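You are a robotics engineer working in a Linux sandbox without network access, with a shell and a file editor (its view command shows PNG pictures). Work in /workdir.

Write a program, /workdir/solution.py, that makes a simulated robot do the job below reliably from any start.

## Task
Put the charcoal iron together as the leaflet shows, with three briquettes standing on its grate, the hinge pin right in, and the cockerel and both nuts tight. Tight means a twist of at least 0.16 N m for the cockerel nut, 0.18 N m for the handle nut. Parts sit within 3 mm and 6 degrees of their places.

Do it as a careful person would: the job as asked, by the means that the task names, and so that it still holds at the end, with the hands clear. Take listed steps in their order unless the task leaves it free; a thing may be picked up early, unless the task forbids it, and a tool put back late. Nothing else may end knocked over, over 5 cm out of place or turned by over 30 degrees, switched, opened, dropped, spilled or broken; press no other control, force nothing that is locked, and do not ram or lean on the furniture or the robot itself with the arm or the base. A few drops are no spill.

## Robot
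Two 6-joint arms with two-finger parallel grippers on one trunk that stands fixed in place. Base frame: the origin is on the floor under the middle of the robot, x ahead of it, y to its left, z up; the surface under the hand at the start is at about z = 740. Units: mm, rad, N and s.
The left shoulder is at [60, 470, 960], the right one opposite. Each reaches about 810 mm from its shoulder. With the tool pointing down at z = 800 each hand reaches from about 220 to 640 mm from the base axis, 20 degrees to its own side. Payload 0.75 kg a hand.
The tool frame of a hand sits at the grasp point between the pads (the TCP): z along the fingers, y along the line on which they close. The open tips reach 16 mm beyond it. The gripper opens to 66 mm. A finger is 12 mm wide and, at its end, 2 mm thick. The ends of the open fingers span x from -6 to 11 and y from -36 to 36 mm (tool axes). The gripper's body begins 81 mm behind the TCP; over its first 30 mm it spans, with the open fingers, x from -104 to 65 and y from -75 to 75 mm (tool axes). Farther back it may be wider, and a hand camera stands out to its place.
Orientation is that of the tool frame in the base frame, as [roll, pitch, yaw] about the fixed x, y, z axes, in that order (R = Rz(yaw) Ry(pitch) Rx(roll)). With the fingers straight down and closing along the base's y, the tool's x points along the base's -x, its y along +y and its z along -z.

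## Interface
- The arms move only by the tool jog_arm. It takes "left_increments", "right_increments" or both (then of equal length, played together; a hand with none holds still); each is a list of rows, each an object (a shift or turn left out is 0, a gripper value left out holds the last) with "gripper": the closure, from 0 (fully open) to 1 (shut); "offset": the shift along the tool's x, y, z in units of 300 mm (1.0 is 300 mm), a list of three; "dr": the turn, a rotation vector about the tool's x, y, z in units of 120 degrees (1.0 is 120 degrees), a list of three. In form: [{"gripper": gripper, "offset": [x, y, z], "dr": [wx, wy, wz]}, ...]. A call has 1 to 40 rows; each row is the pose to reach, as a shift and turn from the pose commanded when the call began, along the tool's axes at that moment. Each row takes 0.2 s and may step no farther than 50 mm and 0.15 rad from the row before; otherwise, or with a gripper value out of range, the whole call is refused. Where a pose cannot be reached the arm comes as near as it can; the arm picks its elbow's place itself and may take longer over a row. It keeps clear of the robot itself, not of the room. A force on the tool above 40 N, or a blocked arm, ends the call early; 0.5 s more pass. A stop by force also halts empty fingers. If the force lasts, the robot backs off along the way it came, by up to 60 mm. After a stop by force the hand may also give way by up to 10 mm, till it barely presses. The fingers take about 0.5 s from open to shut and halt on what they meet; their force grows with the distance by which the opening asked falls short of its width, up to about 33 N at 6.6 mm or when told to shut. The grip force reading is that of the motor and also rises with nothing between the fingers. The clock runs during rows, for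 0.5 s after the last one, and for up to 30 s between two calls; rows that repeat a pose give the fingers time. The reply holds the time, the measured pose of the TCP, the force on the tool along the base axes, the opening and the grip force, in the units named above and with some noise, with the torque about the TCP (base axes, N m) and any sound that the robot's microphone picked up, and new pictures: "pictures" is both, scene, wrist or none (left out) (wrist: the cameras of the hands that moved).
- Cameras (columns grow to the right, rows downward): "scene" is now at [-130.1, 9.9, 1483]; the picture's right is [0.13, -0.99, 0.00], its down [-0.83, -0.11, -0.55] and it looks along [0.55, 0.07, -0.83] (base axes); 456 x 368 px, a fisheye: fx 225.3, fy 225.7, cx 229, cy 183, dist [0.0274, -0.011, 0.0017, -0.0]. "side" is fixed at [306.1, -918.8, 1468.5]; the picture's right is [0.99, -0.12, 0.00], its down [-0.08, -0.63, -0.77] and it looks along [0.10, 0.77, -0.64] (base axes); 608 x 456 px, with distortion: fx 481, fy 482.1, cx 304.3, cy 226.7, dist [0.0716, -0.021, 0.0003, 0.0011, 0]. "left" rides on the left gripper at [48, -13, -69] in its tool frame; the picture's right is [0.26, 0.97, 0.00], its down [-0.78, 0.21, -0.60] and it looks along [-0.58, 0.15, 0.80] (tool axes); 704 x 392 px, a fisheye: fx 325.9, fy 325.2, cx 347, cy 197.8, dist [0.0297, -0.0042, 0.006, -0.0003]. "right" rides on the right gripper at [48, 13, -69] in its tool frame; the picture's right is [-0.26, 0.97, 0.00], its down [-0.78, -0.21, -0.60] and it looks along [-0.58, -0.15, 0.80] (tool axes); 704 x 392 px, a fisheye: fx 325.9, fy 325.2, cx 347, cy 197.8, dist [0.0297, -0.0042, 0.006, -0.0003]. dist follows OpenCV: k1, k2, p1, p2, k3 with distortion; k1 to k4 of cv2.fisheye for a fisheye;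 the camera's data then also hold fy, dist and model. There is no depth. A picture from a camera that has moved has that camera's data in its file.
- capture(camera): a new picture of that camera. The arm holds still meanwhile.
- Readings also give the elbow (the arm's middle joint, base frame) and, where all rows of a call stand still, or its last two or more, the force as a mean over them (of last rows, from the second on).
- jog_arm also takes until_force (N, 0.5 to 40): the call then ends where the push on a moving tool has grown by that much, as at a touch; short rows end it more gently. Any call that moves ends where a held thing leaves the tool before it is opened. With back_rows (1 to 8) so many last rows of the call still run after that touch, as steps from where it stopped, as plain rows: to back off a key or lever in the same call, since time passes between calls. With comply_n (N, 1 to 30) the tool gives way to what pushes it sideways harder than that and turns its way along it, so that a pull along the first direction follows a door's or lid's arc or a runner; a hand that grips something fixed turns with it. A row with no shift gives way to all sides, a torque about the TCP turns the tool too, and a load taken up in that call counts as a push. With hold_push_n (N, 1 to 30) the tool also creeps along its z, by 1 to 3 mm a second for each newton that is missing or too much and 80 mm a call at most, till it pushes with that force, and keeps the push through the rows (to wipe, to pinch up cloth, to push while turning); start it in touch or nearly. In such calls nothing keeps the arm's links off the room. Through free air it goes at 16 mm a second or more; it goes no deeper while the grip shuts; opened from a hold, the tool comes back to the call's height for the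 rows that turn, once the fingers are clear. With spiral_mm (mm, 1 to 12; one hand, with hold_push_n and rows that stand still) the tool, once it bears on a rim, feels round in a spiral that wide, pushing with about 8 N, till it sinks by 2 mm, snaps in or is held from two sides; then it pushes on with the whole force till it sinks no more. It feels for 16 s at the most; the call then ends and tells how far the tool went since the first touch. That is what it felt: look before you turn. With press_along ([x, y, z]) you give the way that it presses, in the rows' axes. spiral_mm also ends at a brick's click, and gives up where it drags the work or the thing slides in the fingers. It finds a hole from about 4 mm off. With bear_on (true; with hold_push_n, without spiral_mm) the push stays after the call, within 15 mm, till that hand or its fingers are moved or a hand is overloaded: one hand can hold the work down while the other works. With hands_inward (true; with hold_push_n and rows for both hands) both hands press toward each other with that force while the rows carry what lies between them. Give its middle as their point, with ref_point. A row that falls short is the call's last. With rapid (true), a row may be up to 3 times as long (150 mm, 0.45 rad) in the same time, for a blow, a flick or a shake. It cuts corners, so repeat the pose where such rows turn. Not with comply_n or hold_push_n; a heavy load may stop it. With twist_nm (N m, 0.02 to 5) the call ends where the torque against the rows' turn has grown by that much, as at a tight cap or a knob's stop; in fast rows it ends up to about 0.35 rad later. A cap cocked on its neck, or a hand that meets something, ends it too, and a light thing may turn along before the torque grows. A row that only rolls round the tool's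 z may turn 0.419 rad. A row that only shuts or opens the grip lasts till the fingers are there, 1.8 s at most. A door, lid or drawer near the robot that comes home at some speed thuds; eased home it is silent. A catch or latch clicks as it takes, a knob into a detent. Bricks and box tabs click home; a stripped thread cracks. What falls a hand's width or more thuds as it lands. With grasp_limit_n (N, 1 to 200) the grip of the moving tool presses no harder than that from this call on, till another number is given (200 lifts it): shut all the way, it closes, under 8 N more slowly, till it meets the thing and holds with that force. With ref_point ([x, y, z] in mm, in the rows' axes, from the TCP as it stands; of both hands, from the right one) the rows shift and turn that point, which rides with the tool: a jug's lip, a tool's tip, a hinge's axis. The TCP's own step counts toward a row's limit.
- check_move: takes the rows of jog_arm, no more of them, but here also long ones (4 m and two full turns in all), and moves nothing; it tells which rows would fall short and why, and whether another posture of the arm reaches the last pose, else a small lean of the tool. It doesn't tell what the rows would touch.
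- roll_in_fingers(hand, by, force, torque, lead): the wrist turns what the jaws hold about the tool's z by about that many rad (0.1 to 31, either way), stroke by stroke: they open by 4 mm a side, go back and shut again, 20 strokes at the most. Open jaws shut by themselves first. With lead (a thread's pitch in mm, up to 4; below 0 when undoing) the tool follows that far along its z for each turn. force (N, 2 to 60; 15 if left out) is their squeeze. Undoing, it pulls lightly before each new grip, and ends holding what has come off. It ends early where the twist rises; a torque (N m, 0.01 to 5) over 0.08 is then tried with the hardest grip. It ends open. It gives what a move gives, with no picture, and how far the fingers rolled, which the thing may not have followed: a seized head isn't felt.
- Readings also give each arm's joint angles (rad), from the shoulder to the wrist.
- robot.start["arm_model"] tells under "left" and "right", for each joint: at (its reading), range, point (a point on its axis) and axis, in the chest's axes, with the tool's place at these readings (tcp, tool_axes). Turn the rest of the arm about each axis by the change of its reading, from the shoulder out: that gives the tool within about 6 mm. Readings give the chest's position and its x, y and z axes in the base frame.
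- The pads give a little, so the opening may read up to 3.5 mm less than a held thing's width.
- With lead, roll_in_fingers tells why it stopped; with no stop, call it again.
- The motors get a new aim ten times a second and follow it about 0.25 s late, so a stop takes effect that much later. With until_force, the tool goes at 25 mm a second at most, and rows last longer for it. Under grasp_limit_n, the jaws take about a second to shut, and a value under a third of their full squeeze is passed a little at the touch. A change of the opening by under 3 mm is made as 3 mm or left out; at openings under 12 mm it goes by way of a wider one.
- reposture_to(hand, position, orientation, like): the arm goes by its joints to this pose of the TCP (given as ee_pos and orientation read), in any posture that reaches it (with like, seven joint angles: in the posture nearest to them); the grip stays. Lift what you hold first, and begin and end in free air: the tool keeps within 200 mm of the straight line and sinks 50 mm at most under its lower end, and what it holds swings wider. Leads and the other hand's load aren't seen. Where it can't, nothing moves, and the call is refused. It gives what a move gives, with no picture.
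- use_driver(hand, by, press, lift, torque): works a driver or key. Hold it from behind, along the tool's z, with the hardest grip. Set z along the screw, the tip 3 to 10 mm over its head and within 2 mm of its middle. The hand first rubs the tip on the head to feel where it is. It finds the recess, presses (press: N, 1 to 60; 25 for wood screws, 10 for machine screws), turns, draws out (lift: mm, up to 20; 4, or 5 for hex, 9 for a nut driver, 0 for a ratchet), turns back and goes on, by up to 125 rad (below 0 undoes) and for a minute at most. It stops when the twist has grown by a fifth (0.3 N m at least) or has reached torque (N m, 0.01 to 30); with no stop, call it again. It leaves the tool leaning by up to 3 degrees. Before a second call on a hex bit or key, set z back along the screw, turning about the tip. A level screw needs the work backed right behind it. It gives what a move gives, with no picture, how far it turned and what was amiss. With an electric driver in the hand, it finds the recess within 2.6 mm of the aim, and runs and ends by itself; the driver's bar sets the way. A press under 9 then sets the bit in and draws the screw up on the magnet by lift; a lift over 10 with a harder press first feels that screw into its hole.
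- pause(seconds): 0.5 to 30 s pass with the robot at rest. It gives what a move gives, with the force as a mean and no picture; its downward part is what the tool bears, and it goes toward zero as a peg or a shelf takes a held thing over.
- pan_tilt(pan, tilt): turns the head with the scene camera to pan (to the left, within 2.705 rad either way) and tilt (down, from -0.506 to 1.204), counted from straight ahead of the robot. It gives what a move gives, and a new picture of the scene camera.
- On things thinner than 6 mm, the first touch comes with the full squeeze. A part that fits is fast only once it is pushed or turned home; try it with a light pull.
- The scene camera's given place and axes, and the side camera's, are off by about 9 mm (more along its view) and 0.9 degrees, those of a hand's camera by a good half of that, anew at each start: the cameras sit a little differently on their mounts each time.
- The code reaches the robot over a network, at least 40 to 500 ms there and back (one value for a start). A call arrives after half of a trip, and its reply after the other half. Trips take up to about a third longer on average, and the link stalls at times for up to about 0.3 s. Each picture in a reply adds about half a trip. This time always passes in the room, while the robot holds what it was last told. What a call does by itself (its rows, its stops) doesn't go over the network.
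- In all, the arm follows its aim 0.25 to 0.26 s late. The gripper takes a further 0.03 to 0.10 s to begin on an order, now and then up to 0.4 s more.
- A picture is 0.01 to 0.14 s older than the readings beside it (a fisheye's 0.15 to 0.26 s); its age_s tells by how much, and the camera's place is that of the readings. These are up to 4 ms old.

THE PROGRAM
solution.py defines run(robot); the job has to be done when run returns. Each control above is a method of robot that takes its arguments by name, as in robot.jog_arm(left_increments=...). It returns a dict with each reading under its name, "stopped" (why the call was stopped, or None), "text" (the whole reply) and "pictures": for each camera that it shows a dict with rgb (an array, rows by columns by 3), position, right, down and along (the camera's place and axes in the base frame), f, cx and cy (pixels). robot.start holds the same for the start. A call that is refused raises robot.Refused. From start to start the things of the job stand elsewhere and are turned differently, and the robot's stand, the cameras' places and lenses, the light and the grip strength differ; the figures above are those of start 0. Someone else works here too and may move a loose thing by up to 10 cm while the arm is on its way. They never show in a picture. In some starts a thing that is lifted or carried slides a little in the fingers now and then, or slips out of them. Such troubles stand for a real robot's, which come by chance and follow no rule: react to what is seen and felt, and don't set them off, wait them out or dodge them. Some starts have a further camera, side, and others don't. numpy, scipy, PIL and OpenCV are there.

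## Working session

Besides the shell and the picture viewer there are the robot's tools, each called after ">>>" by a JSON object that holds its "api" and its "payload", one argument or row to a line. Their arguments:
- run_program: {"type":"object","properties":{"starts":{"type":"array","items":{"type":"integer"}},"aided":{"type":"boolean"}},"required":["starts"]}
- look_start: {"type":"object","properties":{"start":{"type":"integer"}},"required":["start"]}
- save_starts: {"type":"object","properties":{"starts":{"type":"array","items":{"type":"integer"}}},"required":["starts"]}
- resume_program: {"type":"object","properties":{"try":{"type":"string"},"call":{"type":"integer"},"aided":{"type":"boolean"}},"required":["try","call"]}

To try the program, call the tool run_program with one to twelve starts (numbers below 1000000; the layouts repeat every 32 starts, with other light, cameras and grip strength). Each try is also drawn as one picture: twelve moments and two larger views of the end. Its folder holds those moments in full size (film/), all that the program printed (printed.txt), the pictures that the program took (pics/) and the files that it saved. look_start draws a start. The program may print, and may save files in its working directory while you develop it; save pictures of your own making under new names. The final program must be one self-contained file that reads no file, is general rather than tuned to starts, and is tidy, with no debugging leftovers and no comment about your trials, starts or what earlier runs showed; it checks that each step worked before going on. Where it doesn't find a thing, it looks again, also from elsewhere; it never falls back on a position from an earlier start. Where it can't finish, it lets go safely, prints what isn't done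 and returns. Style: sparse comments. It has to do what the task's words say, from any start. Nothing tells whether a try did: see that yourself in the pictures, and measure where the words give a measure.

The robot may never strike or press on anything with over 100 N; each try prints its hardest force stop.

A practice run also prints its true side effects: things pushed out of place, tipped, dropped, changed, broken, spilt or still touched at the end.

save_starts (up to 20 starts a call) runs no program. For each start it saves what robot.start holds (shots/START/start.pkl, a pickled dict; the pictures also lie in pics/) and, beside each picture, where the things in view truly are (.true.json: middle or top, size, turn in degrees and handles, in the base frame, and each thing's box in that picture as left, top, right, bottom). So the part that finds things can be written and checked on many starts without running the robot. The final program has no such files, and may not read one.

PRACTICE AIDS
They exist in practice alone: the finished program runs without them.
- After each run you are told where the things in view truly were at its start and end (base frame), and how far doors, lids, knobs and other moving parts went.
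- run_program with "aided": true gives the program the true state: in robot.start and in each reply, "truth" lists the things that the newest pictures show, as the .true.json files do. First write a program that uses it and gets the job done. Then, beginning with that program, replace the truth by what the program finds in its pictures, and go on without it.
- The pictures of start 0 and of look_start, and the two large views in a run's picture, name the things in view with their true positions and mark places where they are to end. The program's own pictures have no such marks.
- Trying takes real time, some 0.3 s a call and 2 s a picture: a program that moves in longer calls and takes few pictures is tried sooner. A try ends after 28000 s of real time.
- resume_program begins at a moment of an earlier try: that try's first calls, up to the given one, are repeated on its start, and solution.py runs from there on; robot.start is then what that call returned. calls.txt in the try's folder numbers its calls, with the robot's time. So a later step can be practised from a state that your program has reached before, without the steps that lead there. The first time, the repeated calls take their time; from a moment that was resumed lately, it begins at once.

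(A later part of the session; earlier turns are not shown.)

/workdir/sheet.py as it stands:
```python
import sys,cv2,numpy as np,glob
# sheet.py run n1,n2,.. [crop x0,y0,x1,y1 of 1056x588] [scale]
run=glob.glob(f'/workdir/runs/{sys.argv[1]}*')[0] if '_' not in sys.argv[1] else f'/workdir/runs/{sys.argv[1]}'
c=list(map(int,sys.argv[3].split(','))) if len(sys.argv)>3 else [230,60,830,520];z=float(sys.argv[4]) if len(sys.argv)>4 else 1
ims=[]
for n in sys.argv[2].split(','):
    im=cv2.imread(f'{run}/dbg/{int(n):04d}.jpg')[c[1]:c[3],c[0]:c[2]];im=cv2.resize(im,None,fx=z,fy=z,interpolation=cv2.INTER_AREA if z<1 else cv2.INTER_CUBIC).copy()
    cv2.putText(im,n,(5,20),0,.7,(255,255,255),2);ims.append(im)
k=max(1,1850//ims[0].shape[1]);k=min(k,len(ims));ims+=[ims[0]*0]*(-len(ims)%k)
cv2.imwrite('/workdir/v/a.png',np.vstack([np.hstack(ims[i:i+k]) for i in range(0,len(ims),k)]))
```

```bash
cd /workdir; grep -h "pulled" runs/03[0-4]*/trace.txt runs/029*/trace.txt | awk '{print $1,$5,$6,$7,$8,$9,$10,$11,$12,$13}' | tr '\n' ';' | cut -c1-5000; echo; awk '$1>=395 && $1<=690' runs/034_start202/trace.txt | grep -v "slide\|identify" | cut -c1-200 | head -150
```

```text
420 gap7.7 F[ 1. -1. -14.] False 5.3 0.4 ;464 gap7.5 F[ -1. -0. -14.] False 6.0 -0.0 ;489 gap7.5 F[ -2. -4. -16.] False 7.0 0.1 ;734 gap23.7 F[ 1. 2. -16.] False 6.6 0.1 ;802 gap24.9 F[ -4. -8. -19.] False 6.3 0.7 ;426 gap7.6 F[ 1. 1. -15.] False 6.6 0.1 ;728 gap23.8 F[ 1. 1. -18.] False 6.7 0.3 ;820 gap23.8 F[ -2. 3. -16.] False 5.3 0.5 ;470 gap7.4 F[ 1. -1. -18.] False 4.8 -0.0 ;755 gap23.9 F[ -1. -1. -14.] False 6.9 0.7 ;823 gap23.6 F[ -5. -7. -18.] False 6.1 1.0 ;527 gap7.6 F[-0. -1. -5.] False 7.6 4.9  ;547 gap7.6 F[ 3. -3. -5.] False 7.8 4.3 ;578 gap7.6 F[ 1. -1. -5.] False 8.1 4.7 ;598 gap7.6 F[ 0. -0. -16.]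 False 6.5 -0.0 ;896 gap25.0 F[ -4. -5. -17.] False 6.6 0.2 ;1001 gap23.7 F[ -1. 1. -16.] False 5.5 0.4 ;493 gap7.6 F[ 0. 0. -17.] False 6.0 0.1 ;788 gap23.9 F[ 0. -3. -15.] False 5.4 2.1 ;863 gap24.7 F[ 5. 9. -12.] False 5.6 0.3 ;421 gap7.6 F[ -1. -1. -19.] False 6.4 0.3 ;668 gap23.9 F[ -1. -2. -16.] False 7.0 1.2 ;744 gap23.9 F[ 0. 0. -15.] False 5.3 0.2 ;512 gap7.5 F[ 8. 16. -9.] False 6.8 0.0 ;828 gap24.0 F[ 0. 1. -15.] False 4.5 0.3 ;927 gap24.0 F[ -0. 1. -17.] False 5.7 0.1 ;487 gap7.4 F[ 2. -3. -13.] False 7.4 0.2 ;762 gap23.9 F[ 2. 2. -16.] False 6.8 0.0 ;855 gap23.6 F[ -2. 3. -18.] False 6.4 0.3 ;367 gap7.1 F[ 0. -0. -17.] False 3.9 0.3 ;649 gap23.6 F[ 0. 1. -15.] False 6.9 0.5 ;745 gap24.5 F[ 0. -2. -15.] False 4.8 0.2 ;386 gap7.6 F[ -3. 4. -16.] False 6.8 0.4 ;637 gap24.1 F[ 2. 2. -14.] False 6.5 0.4 ;713 gap23.8 F[ -5. -6. -20.] False 6.5 0.0 ;508 gap7.6 F[ -5. -7. -15.] False 4.5 0.1 ;804 gap23.9 F[ -1. -2. -15.] False 6.4 0.5 ;882 gap25.1 F[ -8. -9. -18.] False 5.0 2.9 ;890 gap24.3 F[ -7. -9. -14.] False 8.8 4.7 ;727 gap7.5 F[ 1. 2. -5.] False 7.9 4.8 ;735 gap7.5 F[ 3. 2. -5.] False 8.1 6.1 ;763 gap7.5 F[ 2. 3. -15.] False 5.4 0.1 ;1039 gap25.0 F[ 3. 3. -16.] False 6.3 0.2 ;1116 gap24.0 F[ 2. 2. -13.] False 5.5 0.1 ;431 gap7.6 F[ -5. -7. -17.] False 6.7 0.4 ;701 gap23.9 F[ -1. -0. -16.] False 5.7 0.7 ;772 gap23.9 F[ -1. -2. -15.] False 5.7 1.3 ;502 gap7.6 F[ -3. 3. -18.] False 5.1 0.2 ;344 gap7.6 F[ 1. -1. -16.] False 4.9 0.3 ;611 gap23.8 F[ 0. -1. -16.] False 6.7 0.1 ;701 gap24.8 F[ 2. -2. -16.] False 5.8 0.2 ;442 gap7.5 F[ -1. 0. -16.] False 6.1 0.0 ;709 gap24.8 F[ -2. -2. -19.] False 6.4 0.2 ;777 gap23.8 F[ -1. -2. -16.] False 5.3 0.4 ;

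395 988s look r hinge pin:0.39/0.40[-0.4  0.3 -0.7][ 0.6 -6.5 -0.6]
399 997s watch [ 0.5 -0.7  0.4] [-0.3 -0.1 -0.1]
399 997s look l lid:0.64/0.81[ 0.4 -0.8 -0.4][ 0.1 -0.   0.1] hinge pin:0.46/0.89[ 0.8 -0.6 -0.9][ 0.9  0.8 -5.6]
399 997s watch [0.9 0.4 0.3] [-0.9 -0.  -0.2]
402 1004s approach r gap14.8 F[ 1. -1.  1.] [1.2 0.9 0.4]
405 1012s felt r gap14.8 F[3. 1. 3.] 83 [-5.1  2.5 -1.6] 5.1
407 1018s felt r gap14.8 F[2. 0. 3.] 83 [-3.7 -1.3 -2.3] 3.6
410 1026s felt r gap14.8 F[ 7.  3. -3.] 79.0 [1.3 0.1 0.9] -1.3
418 1042s felt r gap14.8 F[2. 1. 2.] 22.8 [ 0.1 -0.6 -0.4] -0.1
422 1052s felt r gap14.8 F[ 5.  2. -8.] 4.0 [-0.9  0.3 -0.4] 0.9
425 1055s bear r gap14.8 F[ 8.  2. -4.] 1.5 [-7.5  2.3 -1.5]
428 1060s == CK 6 cpu165
429 1062s look r hinge pin:-
429 1062s seated hinge pin[ 358. -232.  827.] [0. 0. 0.] [0. 0. 0.] score0.02 n146 share0.28
430 1067s look r hinge pin:-
430 1067s seated hinge pin[ 357. -232.  827.] [0. 0. 0.] [0. 0. 0.] score0.06 n105 share0.20
431 1074s look r hinge pin:-
431 1074s seated hinge pin[ 357. -232.  827.] [0. 0. 0.] [0. 0. 0.] score0.04 n88 share0.19
431 1074s lost hinge pin[ 357. -232.  827.]
435 1094s among hinge pin 48.3 [-1.  0.  0.]
435 1094s !! Trying again: the hinge pin has fallen off
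435 1094s == CK 6 cpu172
435 1094s plan hinge pin[ 375. -234.  749.] r14@[ 375. -234.] r15@[ 356. -233.]
436 1098s look r hinge pin:0.47/0.88[ 1.1 -0.5  0.2][ -0.6   1.2 -11.4]
437 1101s look r hinge pin:0.49/1.00[ 0.6 -0.5  0.1][-0.1  0.3 -1.1]
438 1103s look r hinge pin:0.47/1.00[ 0.8 -0.2  0.3][-0.9 -2.5  9.1]
440 1106s reached r gap25.5 F[-2. -1.  2.] [-1.  -0.   0.6]
441 1106s close r gap14.5 F[-6. -3.  3.] w16
442 1109s look r hinge pin:0.43/0.35[ 0.6 -0.6  0.4][-0.  -4.  -0.2]
442 1109s == CK 6 cpu173
442 1109s plan hinge pin[ 372. -236.  803.] r14@[ 372. -236.] r15@[ 356. -233.]
443 1114s look r lid:0.45/0.18[ 1.6  6.7 -2. ][ 0.7 -0.4 -1.8] hinge pin:-
444 1118s look r lid:0.54/0.81[ 0.3  0.4 -0.6][-0.   0.1  0.1] hinge pin:-
445 1122s look r lid:- hinge pin:-
448 1129s look r hinge pin:-
452 1138s watch [1.6 0.1 2. ] [ 0.1 -0.1 -0. ]
452 1138s look l lid:0.56/0.99[-0.5  0.1  0. ][ 0.  -0.1  0.2] hinge pin:-
452 1138s watch [1.5 0.1 2.1] [ 0.1 -0.  -0. ]
455 1146s approach r gap14.8 F[ 8.  3. -0.] [ 0.7 -0.8  0.7]
468 1165s bear r gap14.8 F[12.  3.  7.] -1.3 [-4.6  3.7  0. ]
471 1170s == CK 6 cpu176
472 1171s look r hinge pin:-
472 1171s seated hinge pin[ 350. -233.  827.] [0. 0. 0.] [0. 0. 0.] score0.01 n185 share0.37
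473 1176s look r hinge pin:-
473 1176s seated hinge pin[ 350. -233.  827.] [0. 0. 0.] [0. 0. 0.] score0.01 n115 share0.23
475 1186s look r hinge pin:-
475 1186s seated hinge pin[ 350. -233.  827.] [0. 0. 0.] [0. 0. 0.] score0.04 n93 share0.21
475 1186s lost hinge pin[ 350. -233.  827.]
480 1207s among hinge pin 0.0 None
480 1207s !! Trying again: the hinge pin has fallen off
480 1207s == CK 6 cpu182
480 1207s plan hinge pin[ 372. -237.  748.] r13@[ 372. -237.] r15@[ 349. -233.]
481 1211s look r hinge pin:0.46/0.96[ 1.4 -0.8 -1. ][-0.4  0.4 -8.6]
482 1213s look r hinge pin:0.52/1.00[ 0.3 -0.6  1. ][-0.1 -0.1  0.9]
483 1215s look r hinge pin:0.50/1.00[-0.1  0.3  0.3][0.4 0.1 5.2]
485 1218s reached r gap25.5 F[1. 1. 2.] [-0.6 -0.4 -0.8]
486 1219s close r gap14.8 F[4. 2. 5.] w16
487 1221s look r hinge pin:0.36/0.39[ 0.1 -0.3 -0.6][-0.3 -6.4 -0.3]
487 1221s == CK 6 cpu184
487 1221s plan hinge pin[ 372. -236.  800.] r13@[ 372. -236.] r15@[ 349. -234.]
488 1225s look r lid:0.45/0.18[ 0.7  1.9 -0.7][ 0.5 -0.1 -0.1] hinge pin:-
489 1229s look r lid:0.55/0.81[-0.1  0.3 -1.4][0.  0.1 0.1] hinge pin:-
490 1233s look r lid:0.35/0.37[-0.   0.5 -0.6][ 0.3 -0.1 -0.3] hinge pin:-
493 1240s look r hinge pin:0.35/0.43[-2.6 -0.1 -0.6][-0.3  1.5 -0.1]
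497 1253s watch [-0.4 -2.2 -0.2] [-1.  -0.3 -0.2]
497 1253s look l lid:0.66/0.75[ 1.  -0.2 -1.5][-0.  -0.1  0.3] hinge pin:-
497 1253s watch [-0.6 -2.1  0.1] [-1.  -0.2 -0.2]
500 1264s approach r gap14.8 F[0. 0. 1.] [-0.2  1.5 -1.8]
502 1267s approach r gap14.8 F[11.  4. -2.] [ 1.  -0.5 -0.8]
514 1289s felt r gap14.8 F[ 2.  1. -6.] 4.0 [-1.6  1.   1.3] 1.7
517 1292s bear r gap14.8 F[12.  4. -1.] 0.5 [-6.4  2.4 -0.3]
520 1297s == CK 6 cpu187
521 1298s look r hinge pin:-
521 1298s seated hinge pin[ 348. -234.  827.] [0. 0. 0.] [0. 0. 0.] score0.01 n184 share0.37
522 1303s look r hinge pin:-
522 1303s seated hinge pin[ 346. -234.  827.] [0. 0. 0.] [0. 0. 0.] score0.02 n124 share0.25
523 1308s look r hinge pin:-
523 1308s seated hinge pin[ 346. -234.  827.] [0. 0. 0.] [0. 0. 0.] score0.06 n109 share0.22
523 1308s lost hinge pin[ 346. -234.  827.]
526 1326s among hinge pin 46.3 [-1.  0.  0.]
526 1326s !! Trying again: the hinge pin has fallen off
526 1326s == CK 6 cpu194
526 1326s plan hinge pin[ 372. -236.  749.] r14@[ 372. -236.] r15@[ 345. -234.]
527 1332s look r hinge pin:0.45/0.96[ 0.9 -0.2  0.2][-0.2  2.8  7.8]
528 1334s look r hinge pin:0.48/1.00[ 1.4 -0.4  0.8][-0.1 -0.3  0.9]
529 1336s look r hinge pin:0.47/1.00[ 0.7 -0.1  0.7][-0.1 -1.   3.3]
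531 1338s reached r gap25.5 F[-1. -0.  3.] [ 0.1 -0.1  0.5]
532 1340s close r gap14.8 F[-0. -1.  4.] w16
533 1342s look r hinge pin:0.37/0.43[ 0.6 -0.3 -0.2][-0.4 -4.3  1.9]
533 1342s == CK 6 cpu195
533 1342s plan hinge pin[ 371. -236.  803.] r14@[ 371. -236.] r15@[ 345. -234.]
534 1346s look r lid:0.52/0.18[ 1.5  3.9 -1.1][ 0.6 -0.2 -0.1] hinge pin:-
535 1350s look r lid:0.41/0.60[ 0.1 -0.1  0.1][-0.  -0.1 -0.1] hinge pin:-
536 1355s look r lid:0.56/0.83[-0.1  0.2 -1.2][ 0.   0.1 -0.1] hinge pin:-
539 1362s look r hinge pin:-
543 1371s watch [0.5 0.8 2.5] [-0.  -0.  -0.3]
543 1371s look l lid:0.54/0.98[-1.4  2.2  2.5][-0.1 -0.  -0.4] hinge pin:-
543 1371s watch [0.6 0.7 2.4] [-0.  -0.1 -0.3]
546 1378s approach r gap14.8 F[ 7.  4. -2.] [ 1.9 -1.   0.5]
559 1398s bear r gap14.8 F[12.  4. -3.] 2.4 [-8.2  2.9  0.4]
562 1402s == CK 6 cpu198
563 1404s look r hinge pin:-
563 1404s seated hinge pin[ 343. -234.  827.] [0. 0. 0.] [0. 0. 0.] score0.01 n191 share0.40
564 1408s look r hinge pin:-
564 1408s seated hinge pin[ 343. -234.  827.] [0. 0. 0.] [0. 0. 0.] score0.01 n124 share0.25
565 1415s look r hinge pin:-
565 1415s seated hinge pin[ 342. -234.  827.] [0. 0. 0.] [0. 0. 0.] score0.05 n111 share0.22
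565 1415s lost hinge pin[ 342. -234.  827.]
569 1435s among hinge pin 45.6 [-1.  0.  0.]
569 1435s !! Trying again: the hinge pin has fallen off
569 1435s == CK 6 cpu205
569 1435s plan hinge pin[ 366. -237.  749.] r13@[ 366. -237.] r15@[ 342. -234.]
570 1441s look r hinge pin:0.46/0.93[ 1.5 -0.3  0.9][-0.6  1.3  9.9]
571 1443s look r hinge pin:0.51/1.00[ 1.4 -0.4  0.9][-0.2 -0.6  1.2]
572 1445s look r hinge pin:0.46/1.00[ 1.2 -0.2  0.6][ 0.  -1.8  8.3]
574 1448s reached r gap26.0 F[-5. -4.  2.] [1.2 1.  0.4]
575 1449s close r gap14.8 F[-5. -3.  2.] w16
576 1451s look r hinge pin:0.35/0.42[ 1.  -0.4  0.1][-0.3 -5.   0.4]
576 1451s == CK 6 cpu206
576 1451s plan hinge pin[ 366. -237.  803.] r14@[ 366. -237.] r15@[ 341. -235.]
577 1456s look r lid:0.46/0.18[ 1.9  6.5 -1.7][ 1.  -0.4 -1.5] hinge pin:-
578 1460s look r lid:0.38/0.64[-0.1  0.1 -0.1][ 0.  -0.  -0.1] hinge pin:-
579 1465s look r lid:0.58/0.79[ 0.   0.4 -1.2][ 0.   0.  -0.2] hinge pin:-
582 1472s look r hinge pin:-
586 1482s watch [ 1.1 -2.7 -0.5] [-0.3  0.2 -0.4]
586 1482s look l lid:0.71/0.71[ 0.7  0.3 -0.3][-0.1 -0.2 -0.2] hinge pin:-
586 1482s watch [ 1.2 -2.7 -0.6] [-0.3  0.2 -0.4]
589 1490s approach r gap14.8 F[6. 2. 3.] [ 2.  -1.   1.5]
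591 1493s approach r gap14.8 F[10.  5. -4.] [ 2.9 -1.7  6.2]
593 1496s approach r gap14.8 F[10.  4. -4.] [ 1.2 -1.6  0.3]
595 1498s approach r gap14.8 F[10.  4. -4.] [ 0.5 -0.5  1.1]
608 1522s felt r gap14.8 F[ 5.  1. -6.] 4.0 [-2.8  2.7  2.1] 3.1
610 1528s felt r gap14.8 F[ 4. -0. -6.] 4.0 [-3.3  1.   1.1] 3.4
613 1532s bear r gap14.8 F[12.  3. -3.] 2.5 [-8.2  3.3  0.7]
616 1537s == CK 6 cpu210
617 1538s look r hinge pin:-
617 1538s seated hinge pin[ 340. -234.  827.] [0. 0. 0.] [0. 0. 0.] score0.01 n190 share0.38
618 1543s look r hinge pin:-
618 1543s seated hinge pin[ 339. -234.  827.] [0. 0. 0.] [0. 0. 0.] score0.03 n124 share0.26
620 1552s look r hinge pin:-
620 1552s seated hinge pin[ 339. -234.  827.] [0. 0. 0.] [0. 0. 0.] score0.08 n94 share0.19
620 1552s lost hinge pin[ 339. -234.  827.]
625 1575s among hinge pin 47.2 [-1.  0.  0.]
625 1575s !! Trying again: the hinge pin has fallen off
625 1575s == CK 6 cpu216
625 1575s plan hinge pin[ 366. -238.  747.] r12@[ 366. -238.] r15@[ 338. -235.]
626 1578s look r hinge pin:0.50/0.96[1.6 0.2 0.9][-0.3  0.3 -6.3]
627 1581s look r hinge pin:0.50/1.00[0.4 0.1 0. ][ 0.1 -0.  -0.1]
628 1582s look r hinge pin:0.55/1.00[-0.  -0.   0.1][0.2 0.5 9. ]
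630 1585s reached r gap25.5 F[1. 2. 3.] [-0.3  0.2 -0.5]
```

```bash
cd /workdir; ls runs/034_start202/dbg | awk -F. '$1>=380 && $1<=700' | tr '\n' ' '; python3 sheet.py 034_start202 399,429,452,472,543,586 0,0,1056,588 0.85; awk '$1>=380 && $1<=430 || $1>=630 && $1<=690' runs/034_start202/trace.txt | cut -c1-200
```

```text
0381.jpg 0382.jpg 0383.jpg 0387.jpg 0390.jpg 0391.jpg 0392.jpg 0395.jpg 0399.jpg 0429.jpg 0430.jpg 0431.jpg 0436.jpg 0437.jpg 0438.jpg 0442.jpg 0443.jpg 0444.jpg 0445.jpg 0448.jpg 0452.jpg 0472.jpg 0473.jpg 0475.jpg 0481.jpg 0482.jpg 0483.jpg 0487.jpg 0488.jpg 0489.jpg 0490.jpg 0493.jpg 0497.jpg 0521.jpg 0522.jpg 0523.jpg 0527.jpg 0528.jpg 0529.jpg 0533.jpg 0534.jpg 0535.jpg 0536.jpg 0539.jpg 0543.jpg 0563.jpg 0564.jpg 0565.jpg 0570.jpg 0571.jpg 0572.jpg 0576.jpg 0577.jpg 0578.jpg 0579.jpg 0582.jpg 0586.jpg 0617.jpg 0618.jpg 0620.jpg 0626.jpg 0627.jpg 0628.jpg 0632.jpg 0633.jpg 0634.jpg 0635.jpg 0638.jpg 0642.jpg 0667.jpg 0668.jpg 0671.jpg 0672.jpg 0673.jpg 0677.jpg 0681.jpg 0688.jpg 0691.jpg 0692.jpg 0693.jpg 0697.jpg 0699.jpg 381 951s look r hinge pin:0.51/1.00[ 0.5 -1.5  0.8][-0.4 -0.3  3.4]
382 954s look r hinge pin:0.58/0.99[-0.   0.   0.1][-0.2  0.2  1.2]
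383 955s look r hinge pin:0.53/1.00[-0.3  0.2  0. ][ 0.1  0.4 -2.8]
385 958s reached r gap25.8 F[-2. -0.  3.] [ 0.2  0.4 -0.1]
386 959s close r gap14.8 F[-4. -1.  4.] w16
387 961s look r hinge pin:0.42/0.41[0.  0.1 0.4][ 0.5 -0.6  1.5]
387 961s == CK 6 cpu163
387 961s plan hinge pin[ 391. -464.  812.] r2@[ 391. -464.] r0@[ 359. -232.]
390 974s look r lid:- hinge pin:0.47/0.38[1.3 0.  0.2][ 0.5 -6.5  0.8]
391 977s look r lid:0.55/0.51[-0.4 -0.3  0.1][-0.2  0.5  0.1] hinge pin:0.47/0.39[-0.4  0.3 -0.6][-0.9 -6.9 -9.9]
392 981s look r lid:0.58/0.77[-0.3 -0.4 -0.1][0.  0.  0.2] hinge pin:0.44/0.36[ 0.3  0.3 -0.3][-0.6 -6.5 -6.8]
395 988s look r hinge pin:0.39/0.40[-0.4  0.3 -0.7][ 0.6 -6.5 -0.6]
399 997s watch [ 0.5 -0.7  0.4] [-0.3 -0.1 -0.1]
399 997s look l lid:0.64/0.81[ 0.4 -0.8 -0.4][ 0.1 -0.   0.1] hinge pin:0.46/0.89[ 0.8 -0.6 -0.9][ 0.9  0.8 -5.6]
399 997s watch [0.9 0.4 0.3] [-0.9 -0.  -0.2]
402 1004s approach r gap14.8 F[ 1. -1.  1.] [1.2 0.9 0.4]
403 1005s slide r gap14.8 F[12.  4. -4.] 83 [-5.9  2.5 -0.5] 5.9
405 1012s felt r gap14.8 F[3. 1. 3.] 83 [-5.1  2.5 -1.6] 5.1
407 1018s felt r gap14.8 F[2. 0. 3.] 83 [-3.7 -1.3 -2.3] 3.6
408 1020s slide r gap14.5 F[13.  4. -2.] 79.0 [-6.8  0.2 -5. ] 6.8
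410 1026s felt r gap14.8 F[ 7.  3. -3.] 79.0 [1.3 0.1 0.9] -1.3
411 1028s slide r gap14.8 F[10.  4. -2.] 69.6 [-0.5  1.6  0.2] 0.5
412 1029s slide r gap14.8 F[ 9.  5. -3.] 60.2 [-2.2  1.4  0.7] 2.2
413 1031s slide r gap14.8 F[ 8.  5. -3.] 50.9 [-1.9  1.2  1.3] 1.9
414 1032s slide r gap14.8 F[ 9.  5. -5.] 41.5 [-1.6  1.   0.2] 1.6
415 1034s slide r gap14.8 F[ 9.  4. -5.] 32.1 [-2.3  0.6  1.9] 2.3
416 1036s slide r gap14.8 F[ 8.  5. -4.] 22.8 [-3.8  1.3  1.2] 3.8
418 1042s felt r gap14.8 F[2. 1. 2.] 22.8 [ 0.1 -0.6 -0.4] -0.1
419 1044s slide r gap14.8 F[10.  4. -4.] 13.4 [-2.4  0.6 -1.4] 2.4
420 1045s slide r gap14.8 F[ 9.  4. -3.] 4.0 [-3.5  0.7 -1.4] 3.6
422 1052s felt r gap14.8 F[ 5.  2. -8.] 4.0 [-0.9  0.3 -0.4] 0.9
425 1055s bear r gap14.8 F[ 8.  2. -4.] 1.5 [-7.5  2.3 -1.5]
428 1060s == CK 6 cpu165
429 1062s look r hinge pin:-
429 1062s seated hinge pin[ 358. -232.  827.] [0. 0. 0.] [0. 0. 0.] score0.02 n146 share0.28
430 1067s look r hinge pin:-
430 1067s seated hinge pin[ 357. -232.  827.] [0. 0. 0.] [0. 0. 0.] score0.06 n105 share0.20
630 1585s reached r gap25.5 F[1. 2. 3.] [-0.3  0.2 -0.5]
631 1586s close r gap14.8 F[-3. -2.  5.] w16
632 1588s look r hinge pin:0.36/0.40[ 1.6 -0.4  1.3][-0.6 -6.  -2. ]
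632 1588s == CK 6 cpu218
632 1588s plan hinge pin[ 366. -239.  801.] r13@[ 366. -239.] r15@[ 338. -235.]
633 1592s look r lid:0.55/0.17[ 2.   6.7 -1.8][ 0.8 -0.5 -1.4] hinge pin:-
634 1596s look r lid:0.41/0.63[-0.   0.2 -0. ][ 0.2 -0.1 -0.2] hinge pin:-
635 1600s look r lid:0.56/0.59[0.4 0.4 0.2][-0.1  0.1 -0.1] hinge pin:-
638 1607s look r hinge pin:0.39/0.42[ 1.2 -0.6  1.2][-0.5 10.2  1.4]
642 1618s watch [-0.9 16.2 -2. ] [-10.   -0.4  -0.2]
642 1618s look l lid:0.61/1.00[-0.4  2.8 -1.7][ 0.2 -0.8 -0.6] hinge pin:0.61/0.86[ 2.7  5.7 -1.9][-3.7  7.7 22. ]
642 1618s watch [ 0.1 19.3 -3.7] [-12.6   0.   -0.2]
645 1627s approach r gap14.8 F[-9. -3.  1.] [-1.  -0.5 -1.1]
647 1630s approach r gap14.8 F[12.  4. -3.] [0.4 0.5 1.2]
649 1632s approach r gap14.8 F[ 5.  3. -4.] [-0.1  0.2 -0.3]
650 1634s slide r gap14.8 F[15.  5. -3.] 83 [-6.6  1.9 -0.4] 6.7
652 1640s felt r gap14.8 F[10.  4. -2.] 83 [-0.2 -0.1  1.5] 0.1
653 1642s slide r gap14.8 F[11.  6. -2.] 79.0 [0.3 0.4 0.2] -0.2
654 1643s slide r gap14.8 F[10.  4. -3.] 69.6 [ 0.8  0.2 -0. ] -0.8
655 1645s slide r gap14.8 F[10.  4. -3.] 60.2 [0.7 0.5 0.1] -0.7
656 1647s slide r gap14.8 F[10.  5. -3.] 50.9 [-0.6 -0.1  0.6] 0.6
657 1648s slide r gap14.8 F[10.  3. -1.] 41.5 [ 0.6 -0.4  0. ] -0.7
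658 1650s slide r gap14.8 F[ 9.  4. -2.] 32.1 [ 0.5 -0.   0.7] -0.5
659 1651s slide r gap14.8 F[ 9.  4. -5.] 22.8 [ 0.  -0.5 -0.3] -0.1
660 1653s slide r gap14.8 F[ 8.  4. -3.] 13.4 [ 1.3 -0.4  0.4] -1.4
661 1655s slide r gap14.8 F[ 9.  3. -3.] 4.0 [ 0.4 -0.1  0.6] -0.4
663 1657s bear r gap14.8 F[13.  4. -4.] 1.5 [-5.   0.7  0.1]
666 1661s == CK 6 cpu220
667 1662s look r hinge pin:0.67/0.50[-0.4 -0.8  3.8][-0.1  1.3 -1.1]
667 1662s seated hinge pin[ 340. -235.  827.] [-0.4 -2.7  0.2] [ 0.1  0.  -0.2] score0.67 n223 share0.50
668 1667s look r hinge pin:0.59/0.26[-3.3  1.1  0. ][0.  0.9 2.9]
668 1667s seated hinge pin[ 337. -235.  827.] [-0.1  0.   0.1] [ 0.4 -0.  -0.3] score0.59 n121 share0.26
668 1667s == CK 7 cpu223
668 1667s plan cockerel[ 285. -296.  752.] r26@[ 285. -296.] r25@[ 580. -180.] r48@[ 580. -180.] r52@[ 460. -540.] r0@[ 460. -540.] r0@[359. -35.]
671 1682s look r cockerel:0.52/1.00[ 0.6 -0.5  0. ][-0.2 -0.   0.2]
672 1685s look r cockerel:0.45/1.00[-0.1 -0.2  0. ][0.8 0.2 0.7]
673 1687s look r cockerel:0.39/1.00[-0.2 -0.6 -0.5][0.4 0.2 0.5]
675 1690s reached r gap35.0 F[-4. -2.  3.] [ 0.6  0.5 -0.3]
676 1690s close r gap25.2 F[-2. -1.  2.] w25
677 1693s look r cockerel:0.41/0.77[-0.   0.3 -0.6][0.7 0.5 0.2]
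677 1693s == CK 7 cpu225
677 1693s plan cockerel[ 286. -295.  806.] r26@[ 286. -295.] r25@[ 580. -180.] r48@[ 580. -180.] r52@[ 460. -540.] r0@[ 460. -540.] r0@[358. -35.]
681 1711s look r cockerel:0.44/0.77[ 0.1  0.3 -0. ][ 0.2 -0.1 -0.1]
685 1717s bear r gap25.2 F[-1. -1.  6.] 0.9 [-3.  -1.5 -4.4]
688 1721s look r cockerel:0.49/0.84[-1.2 -0.7  2.3][-0.1 -0.1 -0.4]
688 1721s == CK 7 cpu227
688 1721s plan cockerel[ 581. -179.  748.] r48@[ 581. -179.] r52@[ 520. -120.] r0@[ 520. -120.] r0@[358. -35.]
```

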